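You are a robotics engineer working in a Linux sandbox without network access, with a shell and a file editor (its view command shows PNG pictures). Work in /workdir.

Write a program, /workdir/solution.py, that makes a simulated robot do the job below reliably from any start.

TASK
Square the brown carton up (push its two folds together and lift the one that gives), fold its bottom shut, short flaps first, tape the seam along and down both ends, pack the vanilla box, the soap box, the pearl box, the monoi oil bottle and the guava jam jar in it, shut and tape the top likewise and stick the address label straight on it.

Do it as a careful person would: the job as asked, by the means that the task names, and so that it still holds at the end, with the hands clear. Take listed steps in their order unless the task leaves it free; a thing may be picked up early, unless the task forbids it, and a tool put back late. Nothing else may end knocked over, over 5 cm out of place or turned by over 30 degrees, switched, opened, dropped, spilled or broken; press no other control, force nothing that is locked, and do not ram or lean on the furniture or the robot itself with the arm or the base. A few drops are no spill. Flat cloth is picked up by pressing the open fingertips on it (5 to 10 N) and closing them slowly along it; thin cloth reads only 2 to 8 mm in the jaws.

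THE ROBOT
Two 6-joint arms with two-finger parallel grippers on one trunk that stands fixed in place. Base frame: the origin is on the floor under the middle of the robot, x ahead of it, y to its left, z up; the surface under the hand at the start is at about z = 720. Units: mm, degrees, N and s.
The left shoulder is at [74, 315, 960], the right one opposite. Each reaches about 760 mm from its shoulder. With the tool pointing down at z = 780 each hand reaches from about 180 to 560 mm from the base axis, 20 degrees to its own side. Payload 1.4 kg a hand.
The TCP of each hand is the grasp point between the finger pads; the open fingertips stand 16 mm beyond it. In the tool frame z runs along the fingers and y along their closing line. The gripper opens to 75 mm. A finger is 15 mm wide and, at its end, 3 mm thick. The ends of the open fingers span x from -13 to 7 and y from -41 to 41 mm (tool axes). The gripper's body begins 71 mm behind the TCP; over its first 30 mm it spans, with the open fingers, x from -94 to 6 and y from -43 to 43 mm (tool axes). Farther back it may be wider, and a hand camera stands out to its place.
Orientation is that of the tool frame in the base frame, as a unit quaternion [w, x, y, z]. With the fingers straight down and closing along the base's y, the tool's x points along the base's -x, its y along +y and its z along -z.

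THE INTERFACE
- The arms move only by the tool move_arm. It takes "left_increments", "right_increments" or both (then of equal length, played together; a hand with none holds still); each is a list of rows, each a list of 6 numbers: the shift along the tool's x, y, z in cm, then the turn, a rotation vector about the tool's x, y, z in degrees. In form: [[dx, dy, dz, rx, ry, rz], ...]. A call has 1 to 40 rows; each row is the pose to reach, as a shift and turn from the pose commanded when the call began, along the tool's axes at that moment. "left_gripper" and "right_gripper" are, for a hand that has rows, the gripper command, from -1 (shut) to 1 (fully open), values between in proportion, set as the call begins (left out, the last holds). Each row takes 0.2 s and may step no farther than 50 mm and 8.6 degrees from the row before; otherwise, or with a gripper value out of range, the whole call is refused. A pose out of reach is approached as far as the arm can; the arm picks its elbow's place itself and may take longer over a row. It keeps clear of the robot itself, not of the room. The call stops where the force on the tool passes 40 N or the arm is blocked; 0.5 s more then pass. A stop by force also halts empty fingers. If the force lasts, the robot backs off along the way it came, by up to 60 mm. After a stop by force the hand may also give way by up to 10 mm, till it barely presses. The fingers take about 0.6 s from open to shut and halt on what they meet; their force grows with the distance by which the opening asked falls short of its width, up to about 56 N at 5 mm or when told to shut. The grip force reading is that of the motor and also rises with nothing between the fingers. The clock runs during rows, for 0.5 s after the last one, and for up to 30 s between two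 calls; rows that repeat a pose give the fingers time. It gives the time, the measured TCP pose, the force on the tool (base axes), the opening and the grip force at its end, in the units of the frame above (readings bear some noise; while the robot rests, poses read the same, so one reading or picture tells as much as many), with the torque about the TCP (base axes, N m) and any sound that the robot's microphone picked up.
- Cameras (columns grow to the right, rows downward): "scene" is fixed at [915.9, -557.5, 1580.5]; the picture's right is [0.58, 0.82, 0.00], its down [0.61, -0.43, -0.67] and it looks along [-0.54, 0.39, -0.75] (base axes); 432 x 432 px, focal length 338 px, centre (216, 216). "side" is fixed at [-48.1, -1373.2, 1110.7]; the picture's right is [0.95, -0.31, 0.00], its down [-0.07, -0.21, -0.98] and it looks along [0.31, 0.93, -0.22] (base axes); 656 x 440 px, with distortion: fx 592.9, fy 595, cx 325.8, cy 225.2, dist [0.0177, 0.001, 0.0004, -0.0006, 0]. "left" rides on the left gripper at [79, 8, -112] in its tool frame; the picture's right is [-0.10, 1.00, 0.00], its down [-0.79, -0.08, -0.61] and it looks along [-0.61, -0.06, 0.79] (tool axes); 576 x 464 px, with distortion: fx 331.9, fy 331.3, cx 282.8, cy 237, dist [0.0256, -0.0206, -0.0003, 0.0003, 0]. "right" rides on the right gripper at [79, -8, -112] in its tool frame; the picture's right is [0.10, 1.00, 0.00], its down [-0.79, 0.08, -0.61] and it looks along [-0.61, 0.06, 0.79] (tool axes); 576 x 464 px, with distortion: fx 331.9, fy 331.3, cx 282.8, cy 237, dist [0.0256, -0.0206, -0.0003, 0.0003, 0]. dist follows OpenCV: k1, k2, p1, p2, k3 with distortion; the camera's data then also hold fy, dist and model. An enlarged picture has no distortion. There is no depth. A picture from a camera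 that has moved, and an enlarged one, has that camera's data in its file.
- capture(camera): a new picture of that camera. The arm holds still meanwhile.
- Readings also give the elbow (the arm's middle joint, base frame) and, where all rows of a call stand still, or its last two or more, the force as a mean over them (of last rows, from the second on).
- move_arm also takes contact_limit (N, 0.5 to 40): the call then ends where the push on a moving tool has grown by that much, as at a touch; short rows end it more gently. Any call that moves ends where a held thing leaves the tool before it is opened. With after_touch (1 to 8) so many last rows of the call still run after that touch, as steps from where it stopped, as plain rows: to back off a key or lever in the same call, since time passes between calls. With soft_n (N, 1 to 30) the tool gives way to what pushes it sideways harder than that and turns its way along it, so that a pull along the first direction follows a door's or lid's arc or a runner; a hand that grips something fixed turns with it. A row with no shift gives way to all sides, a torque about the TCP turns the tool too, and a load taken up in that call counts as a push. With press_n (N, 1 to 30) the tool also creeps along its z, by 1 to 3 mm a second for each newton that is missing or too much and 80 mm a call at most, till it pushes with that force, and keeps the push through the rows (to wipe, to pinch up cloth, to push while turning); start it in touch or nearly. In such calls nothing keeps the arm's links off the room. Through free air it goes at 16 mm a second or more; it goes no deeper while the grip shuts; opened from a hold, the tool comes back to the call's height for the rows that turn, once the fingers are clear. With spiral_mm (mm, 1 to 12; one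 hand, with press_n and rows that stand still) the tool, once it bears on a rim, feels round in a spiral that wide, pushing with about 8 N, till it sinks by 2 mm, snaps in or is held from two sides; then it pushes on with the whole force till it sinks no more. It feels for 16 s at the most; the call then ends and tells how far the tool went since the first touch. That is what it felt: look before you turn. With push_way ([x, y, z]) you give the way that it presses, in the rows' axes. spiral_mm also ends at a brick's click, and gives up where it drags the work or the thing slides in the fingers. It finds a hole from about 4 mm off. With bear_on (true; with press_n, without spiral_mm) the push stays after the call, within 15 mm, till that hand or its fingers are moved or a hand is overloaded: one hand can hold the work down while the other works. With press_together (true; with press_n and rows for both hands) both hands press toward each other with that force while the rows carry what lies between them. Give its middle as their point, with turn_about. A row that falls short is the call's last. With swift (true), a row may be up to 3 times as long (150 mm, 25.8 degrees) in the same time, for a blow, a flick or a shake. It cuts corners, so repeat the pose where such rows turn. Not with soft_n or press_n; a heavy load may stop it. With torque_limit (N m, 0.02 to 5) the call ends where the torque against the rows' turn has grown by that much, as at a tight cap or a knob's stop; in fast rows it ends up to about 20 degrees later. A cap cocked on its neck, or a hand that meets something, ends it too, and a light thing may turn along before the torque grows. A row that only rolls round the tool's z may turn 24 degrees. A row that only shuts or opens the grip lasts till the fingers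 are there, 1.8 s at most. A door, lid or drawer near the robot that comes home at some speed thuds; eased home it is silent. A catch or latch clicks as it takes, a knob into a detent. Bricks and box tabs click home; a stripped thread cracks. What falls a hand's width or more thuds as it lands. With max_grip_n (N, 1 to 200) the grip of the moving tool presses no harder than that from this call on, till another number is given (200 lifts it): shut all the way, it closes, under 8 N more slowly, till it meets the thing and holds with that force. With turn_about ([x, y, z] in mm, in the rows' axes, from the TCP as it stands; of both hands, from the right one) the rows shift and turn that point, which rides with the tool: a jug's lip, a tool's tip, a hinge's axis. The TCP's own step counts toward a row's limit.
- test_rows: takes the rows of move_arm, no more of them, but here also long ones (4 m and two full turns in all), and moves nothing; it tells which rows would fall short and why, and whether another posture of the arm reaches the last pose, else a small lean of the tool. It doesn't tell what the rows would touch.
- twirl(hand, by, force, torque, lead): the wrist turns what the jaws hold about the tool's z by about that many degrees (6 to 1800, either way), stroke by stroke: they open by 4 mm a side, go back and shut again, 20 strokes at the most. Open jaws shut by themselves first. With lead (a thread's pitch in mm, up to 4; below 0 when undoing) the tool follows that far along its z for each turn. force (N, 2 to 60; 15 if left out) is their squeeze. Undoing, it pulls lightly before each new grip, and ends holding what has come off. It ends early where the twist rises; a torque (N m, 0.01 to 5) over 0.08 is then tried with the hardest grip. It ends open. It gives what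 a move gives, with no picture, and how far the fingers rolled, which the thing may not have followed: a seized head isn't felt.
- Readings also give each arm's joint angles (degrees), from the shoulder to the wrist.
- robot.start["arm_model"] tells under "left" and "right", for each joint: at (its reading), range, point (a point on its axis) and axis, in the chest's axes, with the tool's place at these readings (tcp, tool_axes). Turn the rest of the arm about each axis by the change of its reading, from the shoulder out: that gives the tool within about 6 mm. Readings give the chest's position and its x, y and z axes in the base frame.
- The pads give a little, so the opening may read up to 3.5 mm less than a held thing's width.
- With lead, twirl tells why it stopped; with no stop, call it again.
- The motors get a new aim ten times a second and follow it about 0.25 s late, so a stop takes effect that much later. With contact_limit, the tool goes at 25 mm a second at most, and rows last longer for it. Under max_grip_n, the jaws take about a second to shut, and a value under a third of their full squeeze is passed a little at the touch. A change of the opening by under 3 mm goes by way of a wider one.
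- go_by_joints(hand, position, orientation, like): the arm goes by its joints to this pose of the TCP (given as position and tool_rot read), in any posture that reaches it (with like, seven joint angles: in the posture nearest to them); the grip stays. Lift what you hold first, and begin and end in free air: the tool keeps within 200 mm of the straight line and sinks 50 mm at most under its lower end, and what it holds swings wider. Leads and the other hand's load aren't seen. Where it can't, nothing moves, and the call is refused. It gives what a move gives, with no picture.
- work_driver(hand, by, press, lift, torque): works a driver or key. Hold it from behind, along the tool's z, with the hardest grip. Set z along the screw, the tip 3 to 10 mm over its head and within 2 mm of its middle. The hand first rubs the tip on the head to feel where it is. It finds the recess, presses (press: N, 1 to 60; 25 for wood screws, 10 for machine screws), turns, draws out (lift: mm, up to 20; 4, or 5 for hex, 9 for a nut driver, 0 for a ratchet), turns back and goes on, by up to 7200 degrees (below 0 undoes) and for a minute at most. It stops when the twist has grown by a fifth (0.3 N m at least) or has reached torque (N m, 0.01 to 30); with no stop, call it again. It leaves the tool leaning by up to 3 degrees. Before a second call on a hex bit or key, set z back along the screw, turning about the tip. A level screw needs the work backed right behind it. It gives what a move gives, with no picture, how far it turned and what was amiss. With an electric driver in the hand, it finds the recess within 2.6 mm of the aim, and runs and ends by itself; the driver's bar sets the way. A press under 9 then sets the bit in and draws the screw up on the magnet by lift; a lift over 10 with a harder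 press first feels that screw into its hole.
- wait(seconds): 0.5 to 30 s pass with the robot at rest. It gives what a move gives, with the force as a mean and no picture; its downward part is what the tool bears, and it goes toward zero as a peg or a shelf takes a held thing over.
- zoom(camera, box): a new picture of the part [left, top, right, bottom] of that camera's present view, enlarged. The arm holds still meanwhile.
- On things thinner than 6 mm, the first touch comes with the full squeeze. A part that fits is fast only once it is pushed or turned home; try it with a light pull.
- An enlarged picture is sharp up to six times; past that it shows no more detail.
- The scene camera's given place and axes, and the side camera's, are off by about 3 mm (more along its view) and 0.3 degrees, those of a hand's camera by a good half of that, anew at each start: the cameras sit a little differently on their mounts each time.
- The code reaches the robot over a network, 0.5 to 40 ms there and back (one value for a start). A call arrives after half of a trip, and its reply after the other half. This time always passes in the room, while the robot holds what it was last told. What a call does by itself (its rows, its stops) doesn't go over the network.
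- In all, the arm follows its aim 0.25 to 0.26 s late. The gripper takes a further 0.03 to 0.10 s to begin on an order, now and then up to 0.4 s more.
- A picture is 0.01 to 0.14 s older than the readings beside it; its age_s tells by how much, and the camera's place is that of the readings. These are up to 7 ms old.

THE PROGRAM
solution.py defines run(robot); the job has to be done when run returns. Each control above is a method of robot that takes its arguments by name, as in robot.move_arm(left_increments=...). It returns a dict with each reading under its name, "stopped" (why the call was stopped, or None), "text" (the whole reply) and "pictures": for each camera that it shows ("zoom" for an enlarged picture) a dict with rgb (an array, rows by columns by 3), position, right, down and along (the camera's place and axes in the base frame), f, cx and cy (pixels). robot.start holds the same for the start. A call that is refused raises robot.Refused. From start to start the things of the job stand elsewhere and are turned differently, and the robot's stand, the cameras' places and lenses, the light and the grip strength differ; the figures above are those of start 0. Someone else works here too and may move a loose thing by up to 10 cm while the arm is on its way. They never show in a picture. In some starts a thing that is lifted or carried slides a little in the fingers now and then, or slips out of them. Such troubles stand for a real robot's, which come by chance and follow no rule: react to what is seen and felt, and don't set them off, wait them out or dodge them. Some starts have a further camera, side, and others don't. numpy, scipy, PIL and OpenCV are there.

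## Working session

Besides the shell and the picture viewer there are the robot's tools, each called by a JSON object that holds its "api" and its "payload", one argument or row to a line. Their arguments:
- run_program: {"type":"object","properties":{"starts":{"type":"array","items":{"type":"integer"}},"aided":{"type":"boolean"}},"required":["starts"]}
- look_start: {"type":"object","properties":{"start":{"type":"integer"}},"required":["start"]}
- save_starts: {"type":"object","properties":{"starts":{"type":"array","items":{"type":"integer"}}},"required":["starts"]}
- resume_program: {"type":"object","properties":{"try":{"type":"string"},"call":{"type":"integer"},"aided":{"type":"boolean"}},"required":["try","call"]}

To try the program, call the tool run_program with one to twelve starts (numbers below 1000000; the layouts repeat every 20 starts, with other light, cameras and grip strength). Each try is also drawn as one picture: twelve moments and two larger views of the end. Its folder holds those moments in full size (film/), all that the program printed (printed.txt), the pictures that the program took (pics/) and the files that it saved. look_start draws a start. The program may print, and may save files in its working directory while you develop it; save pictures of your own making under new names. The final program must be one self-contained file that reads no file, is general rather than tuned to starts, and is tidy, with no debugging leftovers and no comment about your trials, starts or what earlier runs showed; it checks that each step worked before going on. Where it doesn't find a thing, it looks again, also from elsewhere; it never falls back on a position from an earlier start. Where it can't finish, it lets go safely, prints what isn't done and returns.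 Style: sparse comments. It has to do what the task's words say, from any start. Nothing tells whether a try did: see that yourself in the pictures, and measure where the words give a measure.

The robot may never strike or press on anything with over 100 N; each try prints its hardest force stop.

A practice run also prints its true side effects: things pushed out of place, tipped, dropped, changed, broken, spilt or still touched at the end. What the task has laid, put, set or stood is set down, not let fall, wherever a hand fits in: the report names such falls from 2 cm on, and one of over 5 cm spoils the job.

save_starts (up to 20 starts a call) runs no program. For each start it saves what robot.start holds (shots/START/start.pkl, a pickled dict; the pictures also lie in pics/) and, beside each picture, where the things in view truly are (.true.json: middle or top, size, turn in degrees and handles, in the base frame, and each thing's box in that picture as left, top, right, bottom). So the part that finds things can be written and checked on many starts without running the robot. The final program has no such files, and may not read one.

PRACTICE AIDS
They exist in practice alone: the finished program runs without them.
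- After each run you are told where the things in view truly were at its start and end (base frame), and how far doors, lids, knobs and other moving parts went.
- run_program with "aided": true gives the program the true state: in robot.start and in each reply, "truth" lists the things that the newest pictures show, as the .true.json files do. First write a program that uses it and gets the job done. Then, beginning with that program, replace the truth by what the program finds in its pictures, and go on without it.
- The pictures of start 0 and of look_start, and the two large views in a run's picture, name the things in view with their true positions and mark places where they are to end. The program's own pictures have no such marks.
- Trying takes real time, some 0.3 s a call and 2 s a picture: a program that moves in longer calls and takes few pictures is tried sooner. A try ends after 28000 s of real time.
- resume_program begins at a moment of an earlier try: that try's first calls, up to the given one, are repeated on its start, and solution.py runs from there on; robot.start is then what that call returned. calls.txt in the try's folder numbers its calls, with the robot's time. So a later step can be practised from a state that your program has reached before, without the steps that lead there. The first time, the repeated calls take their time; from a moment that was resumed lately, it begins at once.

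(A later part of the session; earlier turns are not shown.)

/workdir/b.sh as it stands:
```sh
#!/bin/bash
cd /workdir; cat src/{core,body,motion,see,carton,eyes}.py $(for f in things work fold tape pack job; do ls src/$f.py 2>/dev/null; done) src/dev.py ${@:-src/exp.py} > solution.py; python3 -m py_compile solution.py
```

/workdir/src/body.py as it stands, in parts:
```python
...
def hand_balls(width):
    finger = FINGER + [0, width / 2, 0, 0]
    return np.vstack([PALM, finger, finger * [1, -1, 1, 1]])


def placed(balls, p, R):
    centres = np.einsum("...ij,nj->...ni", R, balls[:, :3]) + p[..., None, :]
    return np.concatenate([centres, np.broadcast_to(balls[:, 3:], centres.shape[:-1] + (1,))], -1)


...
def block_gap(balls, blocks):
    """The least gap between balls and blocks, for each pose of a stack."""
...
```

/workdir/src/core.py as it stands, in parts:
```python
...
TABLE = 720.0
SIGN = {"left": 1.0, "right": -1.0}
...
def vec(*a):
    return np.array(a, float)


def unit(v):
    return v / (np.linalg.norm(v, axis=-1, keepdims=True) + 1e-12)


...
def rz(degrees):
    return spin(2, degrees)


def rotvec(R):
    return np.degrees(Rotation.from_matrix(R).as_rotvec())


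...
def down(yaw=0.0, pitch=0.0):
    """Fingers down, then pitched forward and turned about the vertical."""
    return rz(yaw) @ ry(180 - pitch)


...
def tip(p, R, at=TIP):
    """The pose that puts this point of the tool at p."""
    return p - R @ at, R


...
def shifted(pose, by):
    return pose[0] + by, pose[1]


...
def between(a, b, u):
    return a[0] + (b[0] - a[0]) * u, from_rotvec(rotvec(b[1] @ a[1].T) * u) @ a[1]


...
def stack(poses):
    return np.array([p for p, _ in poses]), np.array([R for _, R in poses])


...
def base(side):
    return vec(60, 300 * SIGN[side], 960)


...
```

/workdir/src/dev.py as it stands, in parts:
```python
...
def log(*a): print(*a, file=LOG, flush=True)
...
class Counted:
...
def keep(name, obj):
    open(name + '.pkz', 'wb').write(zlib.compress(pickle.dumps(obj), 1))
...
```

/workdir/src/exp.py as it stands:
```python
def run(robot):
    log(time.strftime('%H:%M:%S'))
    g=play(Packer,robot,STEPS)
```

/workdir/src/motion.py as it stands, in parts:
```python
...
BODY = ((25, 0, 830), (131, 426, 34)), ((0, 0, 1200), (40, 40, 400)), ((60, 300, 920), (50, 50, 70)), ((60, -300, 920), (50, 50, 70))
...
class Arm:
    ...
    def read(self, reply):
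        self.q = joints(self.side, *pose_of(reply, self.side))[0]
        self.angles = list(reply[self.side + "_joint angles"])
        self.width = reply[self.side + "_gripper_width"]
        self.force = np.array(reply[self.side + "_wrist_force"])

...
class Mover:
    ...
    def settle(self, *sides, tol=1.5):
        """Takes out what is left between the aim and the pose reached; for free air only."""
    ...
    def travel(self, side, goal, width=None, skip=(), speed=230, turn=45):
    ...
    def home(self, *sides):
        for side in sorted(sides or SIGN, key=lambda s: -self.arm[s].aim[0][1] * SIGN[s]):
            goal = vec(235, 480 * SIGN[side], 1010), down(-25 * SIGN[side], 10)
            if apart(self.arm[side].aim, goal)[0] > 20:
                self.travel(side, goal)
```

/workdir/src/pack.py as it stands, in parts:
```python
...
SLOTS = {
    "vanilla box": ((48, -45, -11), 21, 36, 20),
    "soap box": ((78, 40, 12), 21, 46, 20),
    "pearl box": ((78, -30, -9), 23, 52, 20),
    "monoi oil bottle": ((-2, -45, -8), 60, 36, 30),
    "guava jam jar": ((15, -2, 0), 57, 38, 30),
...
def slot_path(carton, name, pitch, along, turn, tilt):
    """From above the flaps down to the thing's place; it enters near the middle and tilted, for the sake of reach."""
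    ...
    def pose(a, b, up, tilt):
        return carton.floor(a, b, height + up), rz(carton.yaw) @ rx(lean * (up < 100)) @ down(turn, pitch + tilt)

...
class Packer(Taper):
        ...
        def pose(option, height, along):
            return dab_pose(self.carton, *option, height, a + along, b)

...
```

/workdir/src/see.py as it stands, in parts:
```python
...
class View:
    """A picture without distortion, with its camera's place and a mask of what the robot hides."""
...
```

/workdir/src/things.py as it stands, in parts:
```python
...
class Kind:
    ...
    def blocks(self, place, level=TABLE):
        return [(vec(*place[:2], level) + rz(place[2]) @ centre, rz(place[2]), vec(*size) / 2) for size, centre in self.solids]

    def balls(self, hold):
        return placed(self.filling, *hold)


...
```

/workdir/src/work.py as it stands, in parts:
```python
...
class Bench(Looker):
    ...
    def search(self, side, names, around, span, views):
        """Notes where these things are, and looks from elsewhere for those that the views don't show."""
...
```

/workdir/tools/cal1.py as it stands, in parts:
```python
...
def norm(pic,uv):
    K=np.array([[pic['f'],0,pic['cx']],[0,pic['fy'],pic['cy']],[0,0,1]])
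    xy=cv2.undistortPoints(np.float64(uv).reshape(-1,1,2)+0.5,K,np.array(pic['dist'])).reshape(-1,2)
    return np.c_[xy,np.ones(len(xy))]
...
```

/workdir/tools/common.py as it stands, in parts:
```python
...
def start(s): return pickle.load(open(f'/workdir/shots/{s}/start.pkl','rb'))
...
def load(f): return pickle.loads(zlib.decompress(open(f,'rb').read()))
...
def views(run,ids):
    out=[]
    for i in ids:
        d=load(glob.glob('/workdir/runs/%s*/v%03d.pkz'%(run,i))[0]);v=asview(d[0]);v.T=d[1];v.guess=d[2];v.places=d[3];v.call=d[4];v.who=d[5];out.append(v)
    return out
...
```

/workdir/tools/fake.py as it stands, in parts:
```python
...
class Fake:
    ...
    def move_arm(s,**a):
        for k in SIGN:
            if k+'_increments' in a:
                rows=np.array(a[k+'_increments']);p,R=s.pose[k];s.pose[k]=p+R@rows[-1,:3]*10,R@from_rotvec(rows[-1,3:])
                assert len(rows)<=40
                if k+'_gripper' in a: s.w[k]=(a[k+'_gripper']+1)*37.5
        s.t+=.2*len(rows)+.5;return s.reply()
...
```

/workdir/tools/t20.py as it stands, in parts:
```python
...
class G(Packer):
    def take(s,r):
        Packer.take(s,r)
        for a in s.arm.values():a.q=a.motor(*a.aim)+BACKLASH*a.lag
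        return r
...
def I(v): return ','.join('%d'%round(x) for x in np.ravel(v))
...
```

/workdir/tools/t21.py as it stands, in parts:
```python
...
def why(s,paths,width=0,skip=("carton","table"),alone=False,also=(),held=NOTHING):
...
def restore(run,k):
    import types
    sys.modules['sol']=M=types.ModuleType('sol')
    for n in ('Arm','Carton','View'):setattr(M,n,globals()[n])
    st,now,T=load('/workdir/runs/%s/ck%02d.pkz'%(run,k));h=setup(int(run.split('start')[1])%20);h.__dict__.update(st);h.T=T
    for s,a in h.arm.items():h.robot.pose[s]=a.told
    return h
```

View /workdir/view/a.png

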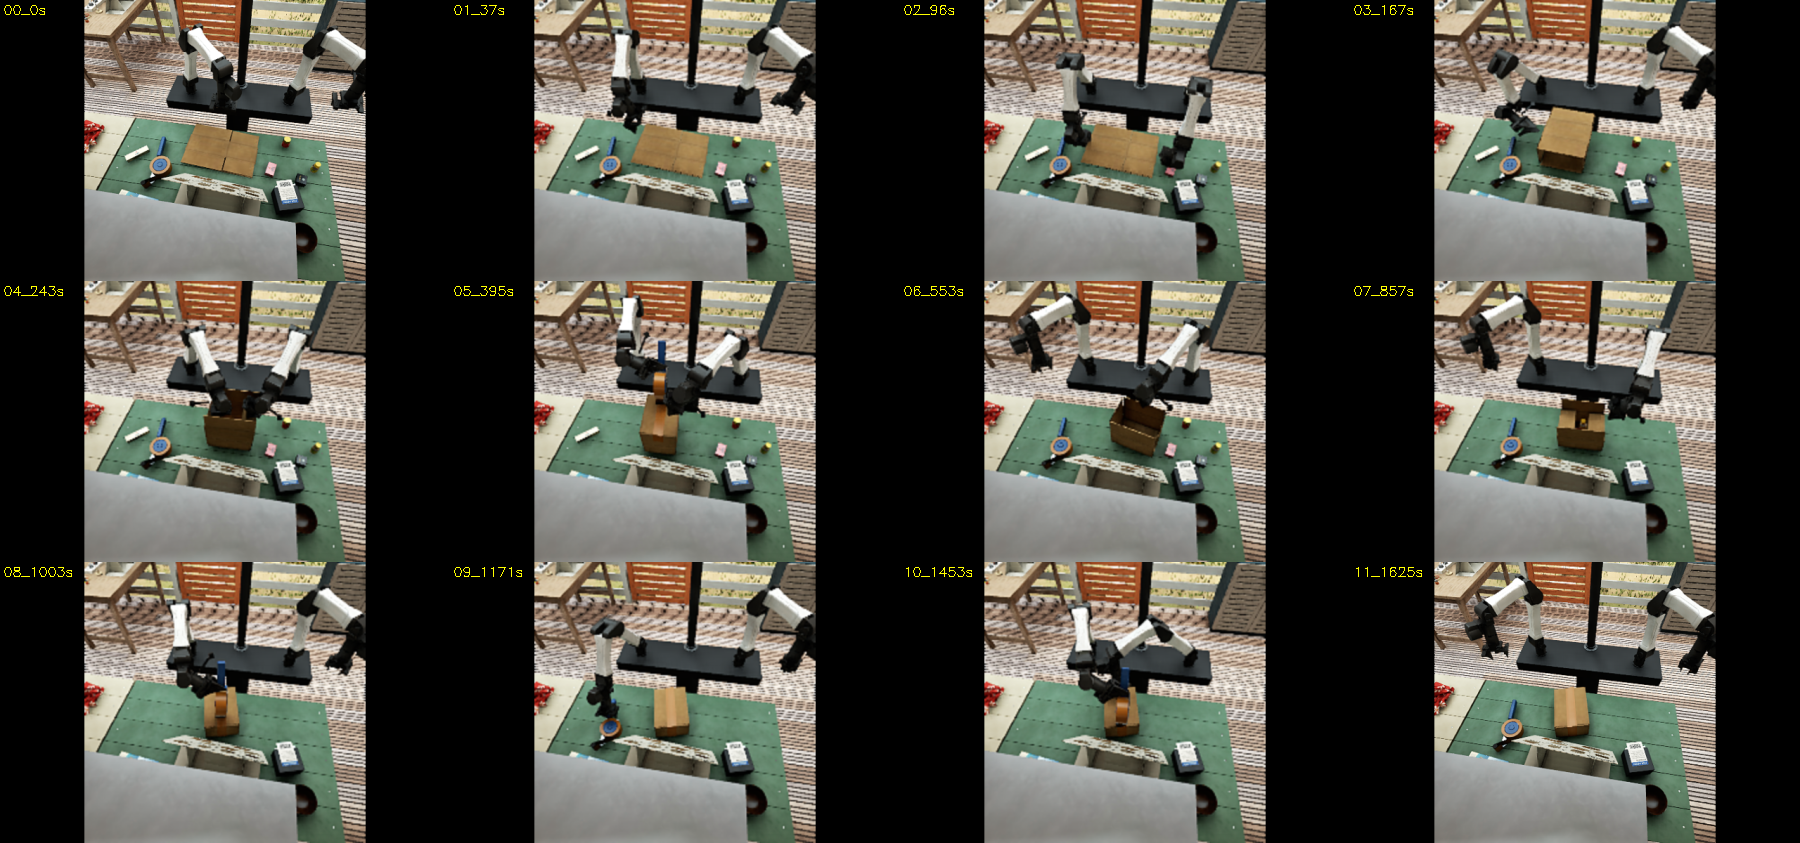

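```bash
cd /workdir; cat > /tmp/a.py <<'E'
exec(open('tools/t21.py').read())
for run in ('064_start31','063_start22'):
    h=restore(run,8);c=h.carton;print(run,c.place,c.flaps[0])
    for name in list(SLOTS)[3:]:
        for pitch in (-2,1,4,7,10,13):
            path=slot_path(c,name,pitch,0,0,12)[1:]
            print(name[:5],pitch,why(h,{'left':path},SLOTS[name][2]+8,also=c.blocks()[:8]))
E
python3 /tmp/a.py; grep -A3 "side effects\|Side effects" runs/064_start31/printed.txt | head; sed -n 500,560p runs/064_start31/log.txt | cut -c1-170
```

```text
064_start31 [376.3  50.8 -65.5] [-1.4 -2.6  0.5  0. ]
monoi -2 -1 also5 l#3 wrist3 | 7 also4 l#3 finger53 | 10 also0 l#3 finger36
monoi 1 7 also5 l#3 wrist3 | 8 also4 l#3 finger38 | 9 also7 l#3 cam0
monoi 4 3 also7 l#3 cam0 | 8 also4 l#3 finger38 | 10 also0 l#3 finger36
monoi 7 -2 also7 l#3 cam0 | 8 also4 l#3 finger38 | 10 also0 l#3 finger36
monoi 10 -8 also7 l#2 cam0 | 8 also4 l#3 finger38 | 10 also0 l#3 finger36
monoi 13 -13 also7 l#2 cam0 | 8 also4 l#3 finger38 | 10 also0 l#3 finger36
guava -2 -7 also5 l#3 wrist3 | 6 also1 l#3 finger23 | 29 also6 l#3 wrist3
guava 1 0 also5 l#3 wrist3 | 10 also1 l#3 finger23 | 26 also7 l#3 cam0
guava 4 7 also5 l#3 wrist3 | 16 also1 l#3 finger23 | 20 also7 l#3 cam0
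guava 7 14 also7 l#2 cam0 | 14 also5 l#3 finger23 | 21 also1 l#3 finger23
guava 10 9 also7 l#2 cam0 | 18 also5 l#3 finger23 | 26 also1 l#3 finger23
guava 13 3 also7 l#2 cam0 | 22 also5 l#3 finger23 | 31 also1 l#3 finger23
063_start22 [409.8 100.  -31.2] [ 3.2 -0.9  0.4  2.3]
monoi -2 -1 also5 l#3 wrist3 | 5 also4 l#2 finger53 | 10 also0 l#3 finger36
monoi 1 5 also4 l#2 finger38 | 5 also7 l#3 cam0 | 7 also5 l#3 wrist3
monoi 4 0 also7 l#3 cam0 | 5 also4 l#2 finger38 | 10 also0 l#3 finger36
monoi 7 -6 also7 l#2 cam0 | 5 also4 l#2 finger38 | 10 also0 l#3 finger36
monoi 10 -12 also7 l#2 cam0 | 5 also4 l#2 finger38 | 10 also0 l#3 finger36
monoi 13 -17 also7 l#2 cam0 | 5 also4 l#2 finger38 | 10 also0 l#3 finger36
guava -2 -7 also5 l#3 wrist3 | 5 also1 l#3 finger23 | 28 also4 l#1 finger38
guava 1 -1 also5 l#3 wrist3 | 10 also1 l#3 finger23 | 23 also7 l#3 cam0
guava 4 5 also5 l#3 wrist3 | 15 also1 l#3 finger23 | 17 also7 l#2 cam0
guava 7 11 also7 l#2 cam0 | 12 also5 l#3 wrist3 | 20 also1 l#3 finger23
guava 10 5 also7 l#2 cam0 | 17 also5 l#3 finger23 | 26 also1 l#3 finger23
guava 13 0 also7 l#2 cam0 | 20 also5 l#3 finger23 | 28 also4 l#1 finger38
m481 t872 bring/drag l e-7,-3,3 F-1,3,-1  brow=344,-95,777,141,90 guav=400,-36,746,17,97 mono=363,-59,763,-23,0 pear=433,-102,745,-39,0 soap=478,-53,741,-44,0 vani=401,31
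m482 t873 bring/drag l e-6,-3,4 F-2,3,0  
m484 t876 bring/drag l e-3,-2,-1 F1,0,-2  
  SAW v114 84 upright [394.3 -27.8 -39.1] w88 2,84,0,89 90,90,90,90 off 9 
  choose bring/step_toward ['1', '0', '0'] 15
  choose plan/plan_drag ['left', '2', '0', '30', '0'] 86
m487 t879 arrive/travel l e-2,0,-11 F3,-2,1  
  SAW v116 73/72/69 upright [397.  -27.1 -38.8] w88 -2,82,-1,87 90,90,90,90 off 3 
m490 t884 bring/drag l e-1,-1,-4 F2,-2,1  
m491 t884 drag/settle l e1,1,-3 F3,-2,0  
m492 t885 drag/settle l e0,-1,2 F2,-1,1  
m493 t886 bring/drag l e-1,-1,7 F0,0,1  
  grip left 2.9
m495 t892 bring/drag l e2,-4,5 F-1,1,-2  brow=432,-138,777,-167,90 guav=419,-57,746,70,97 mono=414,-101,763,29,0 pear=491,-72,745,13,0 soap=480,-6,741,9,0 vani=367,-16,74
m496 t893 bring/drag l e2,-4,5 F0,2,0  
m498 t896 bring/drag l e0,0,3 F0,0,-1  
  SAW v118 76 upright [408.2 -55.6  13.5] w88 0,84,-1,88 90,90,90,90 off 6 
== ck11 call 500 t896 cpu 43 02:33:22
== 11 seal
  choose plan/plan_flaps ['0', '0', '0'] 76
  choose plan/plan_flaps ['0', '0', '0'] 116
m501 t900 arrive/travel l e0,1,-3 F2,-1,0  
m502 t903 arrive/travel r e-1,2,1 F1,0,2  
  SAW v121 81 upright [408.3 -55.8  13.3] w87 0,83,-1,88 90,90,90,90 off 0 
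m506 t905 crease_long/come_to_flaps l e0,2,-2 F-2,2,0 r e0,1,1 F-1,-1,2  
m507 t906 come_to_flaps/settle l e0,0,-2 F3,-1,0  
m508 t906 come_to_flaps/settle l e0,-1,0 F-1,1,-2  
m509 t907 crease_long/come_to_flaps l e1,-1,2 F-2,2,-1 r e-2,0,-4 F2,0,0  
m510 t908 crease_long/fold_long l e0,-8,7 F-2,5,0 r e-4,3,-3 F3,-4,-1  btf=13 ftf=2
m511 t909 crease_long/fold_long l e-1,-7,7 F-2,7,2 r e-4,3,-3 F1,-6,0  btf=19
m512 t910 crease_long/fold_long l e-1,-6,7 F-2,5,3 r e-4,3,-3 F2,-6,-1  btf=29
m513 t911 crease_long/fold_long l e-1,-6,7 F-3,6,3 r e-4,3,-3 F2,-4,-1  btf=40
m514 t912 crease_long/fold_long l e-1,-6,9 F-2,3,5 r e-4,3,-3 F1,-4,-1  btf=51
m515 t914 crease_long/fold_long l e0,-8,7 F0,2,5 r e-3,3,-3 F1,-2,-1  btf=67 ltf=88
m516 t915 crease_long/fold_long l e1,-10,6 F0,0,5 r e-3,2,-4 F3,0,0  btf=84 ltf=89
m517 t916 seal/crease_long l e-4,-4,-4 F3,-3,9 L92 r e1,-1,-4 F1,0,0  btf=90
m518 t917 crease_long/fold_long l e-5,-6,-4 F-1,0,12 L88 r e-3,4,-1 F3,-6,1  ftf=14
m519 t918 crease_long/fold_long l e-5,-6,-4 F1,2,12 L89 r e-3,2,-2 F2,-6,1  ftf=23
m520 t919 crease_long/fold_long l e-5,-5,-4 F1,0,12 L90 r e-3,0,-1 F0,-6,3  ftf=32
m521 t920 crease_long/fold_long l e-5,-5,-5 F1,0,12 L92 r e-3,1,-3 F0,-5,2  ftf=47
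m522 t921 crease_long/fold_long l e-5,-6,-5 F0,1,12 L94 r e-3,1,-3 F2,-2,4  ftf=60
m523 t922 crease_long/fold_long l e-4,-5,-5 F1,-2,12 L95 r e-3,0,-5 F2,-3,4  ftf=77
m524 t923 crease_long/fold_long l e-3,-4,-4 F1,-2,10 L96 r e-3,1,-1 F0,-2,10  ftf=90
m526 t947 seal/crease_long l e1,-3,0 F3,-2,1 r e-1,1,-1 F-1,1,-1  btf=53 ftf=53
  choose fetch_gun/plan_slant ['34'] 1
m527 t949 arrive/travel r e-1,0,-1 F1,0,1  
  find tape gun [ 525.6 -366.4    7.5] 0.53 v[122]
m529 t951 fetch_gun/pick r e-1,-1,0 F-2,1,1  
m530 t952 fetch_gun/pick r e-1,-1,1 F0,0,1  
m531 t953 pick/settle r e0,0,0 F-2,0,1  
  grip right 22.0
m533 t956 fetch_gun/pick r e1,2,-5 F0,0,-6 w21  blue=514,-363,784,7,1
m534 t957 fetch_gun/pick r e0,2,-4 F2,1,-6 w21  blue=513,-363,844,7,1
m535 t959 arrive/travel l e0,1,1 F-1,3,-2  
m537 t969 arrive/travel r e-3,1,0 F-5,-1,-6 w21 T[139,3,78 b0] R[143,2,72] 
  SAW v124 64/67/65 upright [406.6 -56.   13.3] w87 53,83,54,88 90,90,90,90 off 4 
  GUN v125 q0.26 T[142,4,78 b0] R[142,12,80]
  choose plan_straddle/plan_beside ['15', '45'] 1
m541 t975 tape/roll r e0,0,3 F-3,-1,-5 w21 T[149,-10,24 b3] R[151,0,27] 
m542 t976 tape/settle r e0,0,-2 F3,0,-2 w21 T[152,-10,20 b3] R[152,0,22] 
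m543 t976 tape/settle r e0,0,-2 F-1,-1,-4 w21 T[151,-10,20 b3] R[152,0,22] 
```

```bash
cd /workdir; sed -n 561,606p runs/064_start31/log.txt | cut -c1-190; grep -c "GUN" runs/064_start31/log.txt; grep "  ! " runs/064_start31/log.txt | grep -v "^  ! [0-9.]* \['heard" | cut -c1-180
```

```text
m544 t978 tape/shut_long l e-1,-1,1 F-2,5,-1 T[151,-10,20 b3] R[152,0,22] 
m545 t979 shut_long/settle l e1,0,0 F-2,4,0 T[151,-10,20 b3] R[152,1,22] 
m546 t980 tape/shut_long l e1,1,1 F0,-1,1 T[151,-10,20 b3] R[152,1,22] 
m547 t981 tape/shut_long l e-1,5,-4 F-1,0,4 T[151,-9,20 b3] R[152,1,22] btf=65 ftf=70
m548 t982 tape/shut_long l e-3,5,-7 F1,-1,8 T[151,-9,20 b3] R[152,1,22] btf=82 ftf=86
m549 t983 tape/shut_long l e3,3,-3 F0,-2,15 T[152,-10,20 b3] R[152,1,22] btf=90 ftf=90
m550 t986 tape/roll l e3,3,-3 F0,-1,14 r e3,3,-7 F6,1,-4 w21 T[141,-7,-50 b3] R[143,2,-48] 
  ! 987.4 ['heard: rip']
m551 t987 tape/roll l e10,8,-3 F-1,1,12 r e-1,3,-8 F5,2,-6 w21 T[142,-7,-51 b3] R[136,4,-50] 
  ! 989.2 ['heard: rip']
m552 t989 tape/roll l e11,8,-3 F1,-1,12 r e1,2,-9 F4,1,-5 w21 T[141,-9,-12 b3] R[136,2,-11] 
m553 t991 tape/roll l e8,6,-3 F1,-1,14 r e-1,0,-6 F2,0,-3 w21 T[115,-11,13 b3] R[111,-1,13] 
m554 t992 tape/roll l e8,6,-3 F2,-1,15 r e0,1,0 F4,0,-3 w21 T[118,-10,12 b3] R[115,1,13] 
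  ! 993.8 ['heard: rip']
m555 t993 tape/roll l e8,6,-3 F0,-2,14 r e-1,0,-2 F2,0,4 w21 T[117,-10,12 b3] R[112,0,10] 
  ! 995.2 ["left hand out of reach, approached as far as the arm can: row 4 (row 4: the arm would meet the robot's body; short by 6.0 mm and 0.0 degrees)", 'heard: rip']
m556 t995 tape/roll l e14,7,-3 F1,-1,12 r e16,6,-5 F-1,0,6 w21 T[72,-5,12 b2] R[67,1,8] 
m557 t997 seal/tape l e17,5,-3 F0,-4,1 T[72,-5,12 b2] R[66,2,9] 
m559 t1002 home/travel l e-1,-2,-2 F1,0,-1 T[71,-5,12 b2] R[65,2,9] 
  ! 1006.2 ['heard: rip, rip, rip']
m560 t1006 tape/roll r e16,9,-5 F2,1,3 w21 T[-33,-5,13 b3] R[-39,3,9] 
  choose plan_pin/plan_beside ['-90', '46'] 10
m561 t1010 tape/travel l e-1,1,0 F-2,1,-1 T[-33,-5,13 b3] R[-40,3,9] 
m562 t1011 seal/tape l e-1,0,1 F1,-1,1 T[-34,-6,13 b3] R[-40,3,9] 
  ! 1013.8 ['heard: rip']
m563 t1013 tape/roll l e-2,2,-4 F2,0,15 L89 r e18,10,-7 F2,1,4 w21 T[-64,-6,13 b3] R[-68,0,10] 
  ! 1015.1 ['heard: rip']
m564 t1015 tape/roll l e-2,2,-4 F1,0,14 L89 r e19,10,-7 F2,-1,3 w21 T[-80,-8,14 b5] R[-86,0,10] 
  ! 1016.5 ['heard: rip']
m565 t1016 tape/roll l e-2,2,-4 F2,0,14 L89 r e21,10,-8 F2,-1,3 w21 T[-95,-8,15 b10] R[-100,2,11] 
m566 t1019 tape/roll l e-2,2,-4 F0,-1,14 L89 r e18,15,7 F-2,1,0 w21 T[-93,7,15 b8] R[-97,17,11] 
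m567 t1020 tape/roll l e-19,-5,-4 F0,1,13 L90 r e34,12,2 F-1,0,-6 w21 T[-72,-14,17 b12] R[-75,-4,14] 
m568 t1022 tape/roll l e-20,-6,-4 F1,1,13 L90 r e47,17,18 F-1,-1,1 w21  blue=242,-86,942,11,78
  ! 1025.2 ['heard: rip, rip']
m569 t1025 tape/roll l e-20,-6,-4 F1,0,14 L89 r e56,19,26 F-2,0,-1 w21 T[-18,-3,16 b12] R[-23,6,12] 
  ! 1028.6 ['heard: rip']
m570 t1028 tape/roll l e-10,-3,-4 F0,0,14 L87 r e10,9,-11 F0,0,-6 w21 T[-145,-5,31 b10] R[-151,6,30] 
m571 t1030 seal l e-1,-1,-1 F-3,0,-1 T[-145,-5,31 b10] R[-151,6,30] 
  ! 1037.8 ['heard: snap']
m572 t1037 arrive/travel r e6,2,-4 F-1,0,-4 w21  blue=522,-366,841,5,3
m573 t1039 seal/put r e9,1,-4 F-1,0,-2 w21  blue=525,-367,762,4,4
m574 t1039 lower/settle r e-3,4,-8 F3,0,-7 w21  blue=512,-361,757,6,2
m575 t1040 lower/settle r e2,-2,3 F0,2,-6 w21  blue=519,-368,769,6,3
m576 t1042 put/lower r e-3,-4,6 F-4,0,4 w21  blue=514,-371,750,5,1
  ! 1044.0 ["right hand out of reach, approached as far as the arm can: row 1 (row 1: the arm can't take that pose from this posture; short by 0.0 mm and 3.0 degrees)"]
m578 t1045 seal/put r e6,2,5 F2,-1,-1  
7
  ! 744.5 ['the left forearm leant on something, up to 20 N', 'stopped in row 1 (left hand): the arm was blocked (forearm on something outside); the commanded pose is now the measu
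  ! 995.2 ["left hand out of reach, approached as far as the arm can: row 4 (row 4: the arm would meet the robot's body; short by 6.0 mm and 0.0 degrees)", 'heard: rip']
  ! 1044.0 ["right hand out of reach, approached as far as the arm can: row 1 (row 1: the arm can't take that pose from this posture; short by 0.0 mm and 3.0 degrees)"]
  ! 1105.7 ["left hand out of reach, approached as far as the arm can: row 3 (row 3: the arm would meet the robot's body; short by 7.0 mm and 0.0 degrees)", 'heard: rip']
  ! 1213.8 ["left hand out of reach, approached as far as the arm can: row 3 (row 3: the arm would meet the robot's body; short by 4.0 mm and 0.0 degrees)", 'heard: rip']
  ! 1278.7 ['stopped in row 5 (right hand): the force on the tool passed its limit at 40 N (the readings are from after the stop); the commanded pose is now the measured one']
  ! 1282.7 ['stopped in row 1 (right hand): the arm was blocked (hand on something outside); the commanded pose is now the measured one']
  ! 1339.5 ["left hand out of reach, approached as far as the arm can: row 3 (row 3: the arm would meet the robot's body; short by 5.0 mm and 0.0 degrees)", 'heard: rip']
  ! 1416.0 ['right hand out of reach, approached as far as the arm can: row 33 (row 33: the arm is stretched; short by 7.0 mm and 2.0 degrees)']
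  ! 1416.7 ['right hand out of reach, approached as far as the arm can: row 1 (row 1: the arm is stretched; short by 11.0 mm and 2.0 degrees)']
  ! 1455.2 ["left hand out of reach, approached as far as the arm can: row 3 (row 3: the arm would meet the robot's body; short by 9.0 mm and 1.0 degrees)", 'heard: rip']
  ! 1560.5 ["left hand out of reach, approached as far as the arm can: row 3 (row 3: the arm would meet the robot's body; short by 6.0 mm and 1.0 degrees)", 'heard: rip']
```

```bash
cd /workdir; cat > /tmp/e1.py <<'E'
def rows_for(arm, path):
    p0, R0 = arm.told
    return [np.r_[R0.T @ (p - p0) / 10, rotvec(R0.T @ R)].tolist() for p, R in path]
def run(robot):
    g = Packer(Counted(robot)); g.blocks["unknown"] = [(vec(500, 0, TABLE + 10), np.eye(3), vec(400, 700, 12))]
    g.home(); L, Rr = g.left, g.right
    g.travel('left', (vec(330, 60, 980), down(10, 45)), 50)
    first = True
    for x, y, yaw, pitch in ((335, -70, 28, 45), (335, -70, 13, 50), (345, -70, -5, 55), (320, -130, 20, 50), (360, -60, 28, 38), (300, 20, 0, 45), (330, 100, -20, 55), (290,-30,10,30)):
        path = [tip(vec(x - 0.15 * k * 4, y, 880 - 4 * k), down(yaw, pitch)) for k in range(38)]
        r = robot.test_rows(left_increments=rows_for(L, path))
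        if first: log(r['text'][:900]); log(list(r)); first = False
        m = re.search(r"row (\d+)", r['text'])
        gaps = block_gap(L.balls(stack(path), 50)[:, 6:], g.blocks['robot'])
        k = m and int(m.group(1)) - 1
        if m:
            d = block_gap(L.balls(path[k], 50)[6:, None, :], g.blocks['robot'])
            log(x, y, yaw, pitch, 'row', k, 'gap', gaps[max(k - 1, 0):k + 2], 'ball', d.argmin() + 6, r['text'][:150])
        else: log(x, y, yaw, pitch, 'free', gaps.min())
    top = tip(vec(335, -70, 880), down(28, 45))
    for label, zs in (('down', [-15, -30, -45, -60, -75, -90, -105, -120, -120]), ('there and back', [-30, -60, -90, -120, -120, -90, -60, -30, -10, -10])):
        L.unsure = Rr.unsure = True
        g.travel('left', top, 50); g.travel('right', (vec(330, -430, 1000), down(0, 10))); g.settle('left', 'right')
        l0, r0 = L.pose[0], Rr.pose[0]
        r = g.take(robot.move_arm(left_increments=rows_for(L, [shifted(L.told, z * Z) for z in zs]),
                           right_increments=rows_for(Rr, [shifted(Rr.told, -10 * (k + 1) * Y) for k in range(len(zs))])))
        log(label, [l for l in r['text'].split('\n') if 'reach' in l or 'clock' in l], L.pose[0] - l0, Rr.pose[0] - r0, r['stopped'])
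        r = g.take(robot.move_arm(left_increments=[[0] * 6] * 2, right_increments=[[0] * 6] * 2))
        log('  still', [l for l in r['text'].split('\n') if 'reach' in l or 'clock' in l], L.pose[0] - l0, Rr.pose[0] - r0)
        r = g.take(robot.move_arm(left_increments=rows_for(L, [shifted(L.told, 40 * Z)] * 2), right_increments=rows_for(Rr, [shifted(Rr.told, -20 * Y)] * 2)))
        log('  up 40', [l for l in r['text'].split('\n') if 'reach' in l or 'clock' in l], L.pose[0] - l0, Rr.pose[0] - r0)
E
./b.sh /tmp/e1.py
```

```text
(no output)
```

{"api": "run_program", "payload": {
  "starts": [1],
  "aided": true
}}

```text
start 1: the program ran to its end; ended at 28 s after 29 calls; force stops 0; side effects: none; picture: runs/065_start1/film.png
truly, at the start (base frame, mm): brown carton middle [355.0, -15.0, 722.0], turned -90.0 degrees; vanilla box middle [448.0, -581.0, 733.0], turned 2.0 degrees; brown carton inside top [305.0, -15.0, 808.0], turned -90.0 degrees; soap box middle [385.0, 188.0, 734.0], turned 98.0 degrees; pearl box middle [334.0, 296.0, 737.0], turned 106.0 degrees; monoi oil bottle middle [276.0, 212.0, 759.0], turned -108.0 degrees; guava jam jar middle [409.0, 378.0, 753.0], turned -61.0 degrees; address label middle [515.0, 245.0, 795.0], turned -90.0 degrees; brown carton left bottom flap middle [260.0, 20.0, 729.0], turned to 0.0 degrees (shut 90.0, open 0.0); brown carton front bottom flap middle [256.0, -15.0, 722.0], turned to 0.0 degrees (shut 90.0, open 0.0); brown carton left wall middle [355.0, 20.0, 729.0], turned to 2.0 degrees (shut 90.0, open 0.0); brown carton back bottom flap middle [256.0, -185.0, 732.0], turned to 0.0 degrees (shut 90.0, open 0.0); brown carton back wall middle [355.0, -185.0, 732.0], turned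 to 178.0 degrees (shut 90.0, open 0.0); brown carton right bottom flap middle [260.0, -220.0, 725.0], turned to -0.0 degrees (shut 90.0, open 0.0); brown carton left top flap middle [450.0, 20.0, 729.0], turned to 0.0 degrees (shut 90.0, open 0.0); brown carton front top flap middle [454.0, -15.0, 722.0], turned to 0.0 degrees (shut 90.0, open 0.0)
truly, at the end (base frame, mm): brown carton middle [355.0, -15.0, 722.0], turned -90.0 degrees; vanilla box middle [448.0, -581.0, 733.0], turned 2.0 degrees; brown carton inside top [305.0, -15.0, 808.0], turned -90.0 degrees; soap box middle [385.0, 188.0, 734.0], turned 98.0 degrees; pearl box middle [334.0, 296.0, 737.0], turned 106.0 degrees; monoi oil bottle middle [276.0, 212.0, 759.0], turned -108.0 degrees; guava jam jar middle [409.0, 378.0, 753.0], turned -61.0 degrees; address label middle [515.0, 245.0, 795.0], turned -90.0 degrees; brown carton left wall middle [355.0, 20.0, 729.0], turned to 2.0 degrees (shut 90.0, open 0.0); brown carton back wall middle [355.0, -185.0, 732.0], turned to 178.0 degrees (shut 90.0, open 0.0); brown carton left bottom flap middle [260.0, 20.0, 729.0], turned to 0.0 degrees (shut 90.0, open 0.0); brown carton back bottom flap middle [256.0, -185.0, 732.0], turned to 0.0 degrees (shut 90.0, open 0.0); brown carton right wall middle [355.0, -220.0, 725.0], turned to 2.0 degrees (shut 90.0, open 0.0); brown carton front top flap middle [454.0, -15.0, 722.0], turned to 0.0 degrees (shut 90.0, open 0.0); brown carton right bottom flap middle [260.0, -220.0, 725.0], turned to -0.0 degrees (shut 90.0, open 0.0); brown carton left top flap middle [450.0, 20.0, 729.0], turned to 0.0 degrees (shut 90.0, open 0.0)
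truly, parts that move: brown carton left bottom flap turns from 90 (shut) to 0 (open) degrees: 0 at the start, 0 to 0 on the way, 0 at the end; brown carton front bottom flap turns from 90 (shut) to 0 (open) degrees: 0 at the start, 0 to 0 on the way, 0 at the end; brown carton left wall turns from 90 (shut) to 0 (open) degrees: 2 at the start, 2 to 2 on the way, 2 at the end; brown carton back bottom flap turns from 90 (shut) to 0 (open) degrees: 0 at the start, 0 to 0 on the way, 0 at the end; brown carton back wall turns from 90 (shut) to 0 (open) degrees: 178 at the start, 178 to 178 on the way, 178 at the end; brown carton right bottom flap turns from 90 (shut) to 0 (open) degrees: -0 at the start, -0 to -0 on the way, -0 at the end; brown carton left top flap turns from 90 (shut) to 0 (open) degrees: 0 at the start, 0 to 0 on the way, 0 at the end; brown carton front top flap turns from 90 (shut) to 0 (open) degrees: 0 at the start, 0 to 0 on the way, 0 at the end
```

```bash
cd /workdir; cat $(ls -d runs/* | tail -1)/log.txt | cut -c1-900
```

```text
m1 t1 home/travel l e0,0,0 F-1,-2,-2  addr=515,245,795,-90,0 brow=355,-15,722,-90,0 bbf=0 fbf=0 ftf=0 i=0 lbf=0 ltf=0 rbf=0 guav=409,378,753,-61,0 mono=276,212,759,-108,0 pear=334,296,737,106,0 soap=385,188,734,98,0 vani=448,-581,733,2,0
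m2 t4 home/travel r e0,1,-1 F2,0,1  blue=374,-421,749,10,0 rtf=0 rw=2
m3 t7 travel l e4,-1,-1 F0,-1,2  
left hand would fall short: row 22, 23, 24, 25, 26, 27, 28, 29, 30, 31, 32, 33, 34, 35, 36, 37, 38 (row 22: the arm would meet the robot's body; short by 4.0 mm and 0.0 degrees; another posture of the arm reaches the last pose)
['stopped', 'text', 'left hand would fall short', 'truth', 'pictures']
335 -70 28 45 row 21 gap [4.9 4.3 3.7] ball 50 left hand would fall short: row 22, 23, 24, 25, 26, 27, 28, 29, 30, 31, 32, 33, 34, 35, 36, 37, 38 (row 22: the arm would meet the robot's body; short
335 -70 13 50 row 9 gap [-4.1 -5.5 -6.1] ball 50 left hand would fall short: row 10, 11, 12, 13, 14, 15, 16, 17, 18, 19, 20, 21, 22, 23, 24, 25, 26, 27, 28, 29, 30, 31, 32, 33, 34, 35, 36, 37, 38 (ro
345 -70 -5 55 row 13 gap [-2.1 -2.7 -3.3] ball 50 left hand would fall short: row 14, 15, 16, 17, 18, 19, 20, 21, 22, 23, 24, 25, 26, 27, 28, 29, 30, 31, 32, 33, 34, 35, 36, 37, 38 (row 14: the arm wo
320 -130 20 50 row 8 gap [ -9.2 -12.5 -14.8] ball 50 left hand would fall short: row 9, 10, 11, 12, 13, 14, 15, 16, 17, 18, 19, 20, 21, 22, 23, 24, 25, 26, 27, 28, 29, 30, 31, 32, 33, 34, 35, 36, 37, 38 
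360 -60 28 38 free 25.474313719443074
300 20 0 45 row 11 gap [ -9.6 -13.6 -17.6] ball 50 left hand would fall short: row 12, 13, 14, 15, 16, 17, 18, 19, 20, 21, 22, 23, 24, 25, 26, 27, 28, 29, 30, 31, 32, 33, 34, 35, 36, 37, 38 (row 12: th
330 100 -20 55 row 6 gap [-3.4 -4.3 -4.9] ball 50 left hand would fall short: row 7, 8, 9, 10, 11, 12, 13, 14, 15, 16, 17, 18, 19, 20, 21, 22, 23, 24, 25, 26, 27, 28, 29, 30, 31, 32, 33, 34, 35, 36, 3
290 -30 10 30 row 21 gap [ -9.5 -13.5 -17.5] ball 50 left hand would fall short: row 22, 23, 24, 25, 26, 27, 28, 29, 30, 31, 32, 33, 34, 35, 36, 37, 38 (row 22: the arm would meet the robot's body; short
m5 t9 travel l e0,-1,3 F-1,1,0  
m7 t11 travel r e0,-1,0 F-4,0,-2  
m8 t12 settle l e-1,0,-5 F1,-2,-1  
m9 t13 settle l e0,1,0 F0,4,-1  
down ['clock: 15.6'] [   2.6   -3.9 -103.3] [  2.7 -90.9   0.9] None
  still ['clock: 16.5'] [   2.7   -3.8 -103.4] [  2.7 -90.9   1. ]
  up 40 ['clock: 17.5'] [ -0.8   5.2 -85.6] [   3.3 -110.8    1.1]
m11 t20 travel l e1,1,-2 F0,0,1  
m13 t22 travel r e-1,-2,1 F-1,0,0  
m14 t22 settle l e1,0,2 F0,1,-1 r e0,1,0 F-1,0,1  
m15 t23 settle l e-1,-1,-3 F1,-2,1  
there and back ['clock: 26.2'] [ -2.3   3.  -16.8] [  0.9 -97.1  -5.4] None
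  still ['clock: 27.2'] [ -2.3   2.9 -16.5] [  1.  -97.2  -5.4]
  up 40 ['clock: 28.1'] [-1.7  1.8 24.4] [   0.4 -116.1   -4.8]
```

```bash
cd /workdir; cat > /tmp/e1.py <<'E'
def rows_for(arm, path):
    p0, R0 = arm.told
    return [np.r_[R0.T @ (p - p0) / 10, rotvec(R0.T @ R)].tolist() for p, R in path]
def run(robot):
    g = Packer(Counted(robot)); g.blocks["unknown"] = [(vec(500, 0, TABLE + 10), np.eye(3), vec(400, 700, 12))]
    g.home(); L, Rr = g.left, g.right
    g.travel('left', (vec(330, 60, 980), down(10, 45)), 50)
    dice = np.random.default_rng(1); data = []
    for n in range(150):
        R = down(dice.uniform(-35, 35), dice.uniform(25, 60)) @ rz(dice.choice([0, 0, 0, 30, -30]))
        t = np.radians(dice.choice([0, 90, dice.uniform(0, 90), dice.uniform(0, 90)])); d = vec(np.cos(t), 0, np.sin(t))
        edge = vec(150 - 25 * (t > 1.5), dice.uniform(-150, 60), 860 - 25 * (t == 0))
        path = [tip(edge + d * (60 - 1.5 * k), R, vec(85, 0, -122)) for k in range(39)]
        r = robot.test_rows(left_increments=rows_for(L, [shifted(path[0], 60 * Z)] + path))
        m = re.search(r"row (\d+): the arm would meet the robot's body", r['text'])
        if m and int(m.group(1)) > 2: data.append((path[int(m.group(1)) - 3], path[int(m.group(1)) - 2]))
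    keep('guard', data); log(len(data))
    top = tip(vec(335, -70, 900), down(13, 50))
    for label, zs in (('down', [-15, -30, -45, -60, -75, -90, -105, -120, -120]), ('there and back', [-30, -60, -90, -120, -120, -90, -60, -30, -10, -10])):
        L.unsure = Rr.unsure = True
        g.travel('left', top, 50); g.travel('right', (vec(330, -430, 1000), down(0, 10))); g.settle('left', 'right')
        l0, r0 = L.pose[0], Rr.pose[0]
        r = g.take(robot.move_arm(left_increments=rows_for(L, [shifted(L.told, z * Z) for z in zs]),
                           right_increments=rows_for(Rr, [shifted(Rr.told, -10 * (k + 1) * Y) for k in range(len(zs))])))
        log(label, [l for l in r['text'].split('\n') if 'reach' in l or 'clock' in l], L.pose[0] - l0, Rr.pose[0] - r0, r['stopped'])
        r = g.take(robot.move_arm(left_increments=[[0] * 6] * 2, right_increments=[[0] * 6] * 2))
        log('  still', [l for l in r['text'].split('\n') if 'reach' in l or 'clock' in l], L.pose[0] - l0, Rr.pose[0] - r0)
        r = g.take(robot.move_arm(left_increments=rows_for(L, [shifted(L.told, 40 * Z)] * 2), right_increments=rows_for(Rr, [shifted(Rr.told, -20 * Y)] * 2)))
        log('  up 40', [l for l in r['text'].split('\n') if 'reach' in l or 'clock' in l], L.pose[0] - l0, Rr.pose[0] - r0)
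E
./b.sh /tmp/e1.py
```

```text
(no output)
```

{"api": "run_program", "payload": {
  "starts": [1]
}}

```text
start 1: the program ran to its end; ended at 29 s after 170 calls; force stops 0; side effects: none; picture: runs/066_start1/film.png
truly, at the start (base frame, mm): brown carton middle [355.0, -15.0, 722.0], turned -90.0 degrees; vanilla box middle [448.0, -581.0, 733.0], turned 2.0 degrees; brown carton inside top [305.0, -15.0, 808.0], turned -90.0 degrees; soap box middle [385.0, 188.0, 734.0], turned 98.0 degrees; pearl box middle [334.0, 296.0, 737.0], turned 106.0 degrees; monoi oil bottle middle [276.0, 212.0, 759.0], turned -108.0 degrees; guava jam jar middle [409.0, 378.0, 753.0], turned -61.0 degrees; address label middle [515.0, 245.0, 795.0], turned -90.0 degrees; brown carton left bottom flap middle [260.0, 20.0, 729.0], turned to 0.0 degrees (shut 90.0, open 0.0); brown carton front bottom flap middle [256.0, -15.0, 722.0], turned to 0.0 degrees (shut 90.0, open 0.0); brown carton left wall middle [355.0, 20.0, 729.0], turned to 2.0 degrees (shut 90.0, open 0.0); brown carton back bottom flap middle [256.0, -185.0, 732.0], turned to 0.0 degrees (shut 90.0, open 0.0); brown carton back wall middle [355.0, -185.0, 732.0], turned to 178.0 degrees (shut 90.0, open 0.0); brown carton right bottom flap middle [260.0, -220.0, 725.0], turned to -0.0 degrees (shut 90.0, open 0.0); brown carton left top flap middle [450.0, 20.0, 729.0], turned to 0.0 degrees (shut 90.0, open 0.0); brown carton front top flap middle [454.0, -15.0, 722.0], turned to 0.0 degrees (shut 90.0, open 0.0)
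truly, at the end (base frame, mm): brown carton middle [355.0, -15.0, 722.0], turned -90.0 degrees; vanilla box middle [448.0, -581.0, 733.0], turned 2.0 degrees; brown carton inside top [305.0, -15.0, 808.0], turned -90.0 degrees; soap box middle [385.0, 188.0, 734.0], turned 98.0 degrees; pearl box middle [334.0, 296.0, 737.0], turned 106.0 degrees; monoi oil bottle middle [276.0, 212.0, 759.0], turned -108.0 degrees; guava jam jar middle [409.0, 378.0, 753.0], turned -61.0 degrees; address label middle [515.0, 245.0, 795.0], turned -90.0 degrees; brown carton left wall middle [355.0, 20.0, 729.0], turned to 2.0 degrees (shut 90.0, open 0.0); brown carton left bottom flap middle [260.0, 20.0, 729.0], turned to 0.0 degrees (shut 90.0, open 0.0); brown carton back wall middle [355.0, -185.0, 732.0], turned to 178.0 degrees (shut 90.0, open 0.0); brown carton back bottom flap middle [256.0, -185.0, 732.0], turned to 0.0 degrees (shut 90.0, open 0.0); brown carton front top flap middle [454.0, -15.0, 722.0], turned to 0.0 degrees (shut 90.0, open 0.0); brown carton right wall middle [355.0, -220.0, 725.0], turned to 2.0 degrees (shut 90.0, open 0.0); brown carton left top flap middle [450.0, 20.0, 729.0], turned to 0.0 degrees (shut 90.0, open 0.0); brown carton right bottom flap middle [260.0, -220.0, 725.0], turned to -0.0 degrees (shut 90.0, open 0.0)
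truly, parts that move: brown carton left bottom flap turns from 90 (shut) to 0 (open) degrees: 0 at the start, 0 to 0 on the way, 0 at the end; brown carton front bottom flap turns from 90 (shut) to 0 (open) degrees: 0 at the start, 0 to 0 on the way, 0 at the end; brown carton left wall turns from 90 (shut) to 0 (open) degrees: 2 at the start, 2 to 2 on the way, 2 at the end; brown carton back bottom flap turns from 90 (shut) to 0 (open) degrees: 0 at the start, 0 to 0 on the way, 0 at the end; brown carton back wall turns from 90 (shut) to 0 (open) degrees: 178 at the start, 178 to 178 on the way, 178 at the end; brown carton right bottom flap turns from 90 (shut) to 0 (open) degrees: -0 at the start, -0 to -0 on the way, -0 at the end; brown carton left top flap turns from 90 (shut) to 0 (open) degrees: 0 at the start, 0 to 0 on the way, 0 at the end; brown carton front top flap turns from 90 (shut) to 0 (open) degrees: 0 at the start, 0 to 0 on the way, 0 at the end
```

```bash
cd /workdir; cat $(ls -d runs/* | tail -1)/log.txt | cut -c1-400
```

```text
m1 t1 home/travel l e0,0,0 F0,0,0  
m2 t4 home/travel r e-1,1,-1 F2,-1,0  
m3 t7 travel l e4,-1,-3 F-1,1,1  
143
m5 t15 travel l e0,-1,2 F-1,4,-1  
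m7 t17 travel r e1,-1,-1 F-4,2,-1  
m8 t18 settle l e0,-1,-1 F0,0,1  
m9 t19 settle r e-2,1,-1 F-1,0,-2  
down ['clock: 20.4', "left hand out of reach, approached as far as the arm can: row 3 (row 3: the arm would meet the robot's body; short by 4.0 mm and 0.0 degrees)"] [ -1.3   1.3 -40.1] [ -3.5 -27.9   2.5] None
  still ['clock: 21.3'] [ -1.2   1.4 -40.1] [ -3.5 -27.9   2.5]
  up 40 ['clock: 22.3'] [ -3.    6.5 -22.3] [ -4.9 -48.5   3.1]
m11 t23 travel l e0,1,-5 F0,0,-1  
m13 t25 travel r e-1,0,1 F2,-2,1  
m14 t26 settle l e0,0,0 F1,-5,0  
there and back ['clock: 27.2', "left hand out of reach, approached as far as the arm can: row 2 (row 2: the arm would meet the robot's body; short by 6.0 mm and 0.0 degrees)"] [ -0.9  -2.4 -41. ] [ -2.2 -16.9   0.4] None
  still ['clock: 28.1'] [ -0.9  -2.2 -41.1] [ -2.2 -17.    0.5]
  up 40 ['clock: 29.1'] [ -2.5   3.1 -22.9] [ -1.7 -40.2  -0.3]
```

```bash
cd /workdir
cat > /tmp/a.py <<'E'
exec(open('tools/common.py').read())
from scipy.optimize import least_squares
D=load('runs/066_start1/guard.pkz');P=stack([between(a,b,.5) for a,b in D])
blocks=[(vec(*c),np.eye(3),vec(*h)) for c,h in BODY]
g=block_gap(placed(hand_balls(50),*P),blocks);print(np.percentile(g,[0,10,50,90,100]))
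def f(x):
    return block_gap(placed(np.array([[x[0],x[1],x[2],x[3]]]),*P),[(vec(25,0,830),np.eye(3),vec(125,426,30))])
s=least_squares(f,[85,0,-122,21],loss='soft_l1');print(s.x,np.percentile(s.fun,[0,5,25,50,75,95,100]))
def f(x):
    return block_gap(placed(np.array([[x[0],x[1],x[2],x[3]]]),*P),[(vec(25,0,830),np.eye(3),vec(x[4],426,x[5]))])
s=least_squares(f,[85,0,-122,21,125,30],loss='soft_l1');print(s.x,np.percentile(s.fun,[0,5,25,50,75,95,100]))
c=placed(np.array([[85,0,-122,21.]]),*P)[:,0]
for k in np.argsort(g)[::8]: print(c[k,:3],'%.0f'%g[k],'pitch %.0f'%np.degrees(np.arccos(-P[1][k][2,2])),'res %.0f'%s.fun[k])
E
python3 /tmp/a.py
```

```text
[-15.5 -13.8 -10.8  -2.3   6.6]
[  85.4    5.7 -130.    18.7] [-4.5 -3.5 -1.9 -0.   1.2  4.6 42.7]
[  84.1    6.6 -118.2   14.4  137.8   25.7] [-2.3 -1.7 -0.9 -0.1  1.   2.9 42. ]
[156.  -70.  869.5] -15 pitch 60 res 1
[157.1  18.6 870.6] -14 pitch 50 res 1
[125.    1.  871.2] -14 pitch 59 res -0
[125.   19.3 871.2] -14 pitch 51 res 2
[158.9  49.9 871.1] -13 pitch 32 res -2
[151.1 -90.1 872.7] -12 pitch 35 res 0
[125.  -54.3 872.8] -12 pitch 30 res -0
[ 125.  -127.   872.8] -12 pitch 37 res 0
[ 152.8 -121.5  874. ] -11 pitch 45 res -1
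[125.  -86.2 874.2] -11 pitch 52 res -0
[165.4  30.2 870.7] -9 pitch 36 res -2
[ 125.  -132.4  875.8] -9 pitch 35 res 1
[170.2  59.8 835. ] -7 pitch 52 res -0
[ 171.8 -132.8  835. ] -5 pitch 49 res -1
[171.   23.1 870. ] -5 pitch 45 res 4
[173.2  54.7 835. ] -4 pitch 39 res -1
[174.8 -52.9 835. ] -2 pitch 37 res -1
[179.2  36.5 835. ] 2 pitch 54 res 1
```

```bash
cd /workdir; cat > /tmp/a.py <<'E'
exec(open('tools/t21.py').read())
cams=[(s,View(start(s)['pictures']['scene'],'scene')) for s in range(20)]+[(r[14:],views(r[5:],[1])[0]) for r in sorted(glob.glob('runs/062*')+glob.glob('runs/063_start22'))]
pts=np.array(list(itertools.product(np.linspace(300,560,7),np.linspace(-220,160,9),(730,830,920))))
def hidden(cam,balls):
    d=unit(cam-pts);v=balls[None,:,:3]-pts[:,None];t=(v*d[:,None]).sum(-1);r=np.linalg.norm(v-t[...,None]*d[:,None],axis=-1)
    return ((r<balls[:,3]+9)&(t>0)).any(1).mean()
for s,v in cams:
    out=[]
    for side,sg in SIGN.items():
        for e in (0,17,35,55):
            R=rz(e*sg);p=base(side)+R@(vec(235,480*sg,1010)-base(side))
            out.append(hidden(v.p,g.arm[side].balls((p,R@down(-25*sg,10)),75)))
    if max(out)>0.03: print(s,I(v.p),I(100*np.array(out)))
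E
python3 /tmp/a.py
```

```text
10 212,-1002,1391 0,0,0,0,52,15,0,0
13 32,-449,1684 0,0,0,0,4,1,0,0
21 -18,-895,1408 0,0,0,0,60,77,83,0
23 36,-761,2012 0,0,0,0,11,1,0,0
24 -21,-1102,1831 0,0,0,0,75,46,6,0
25 130,-636,1789 0,0,0,0,6,0,0,0
27 -209,-1446,1872 0,0,0,0,69,69,39,1
```

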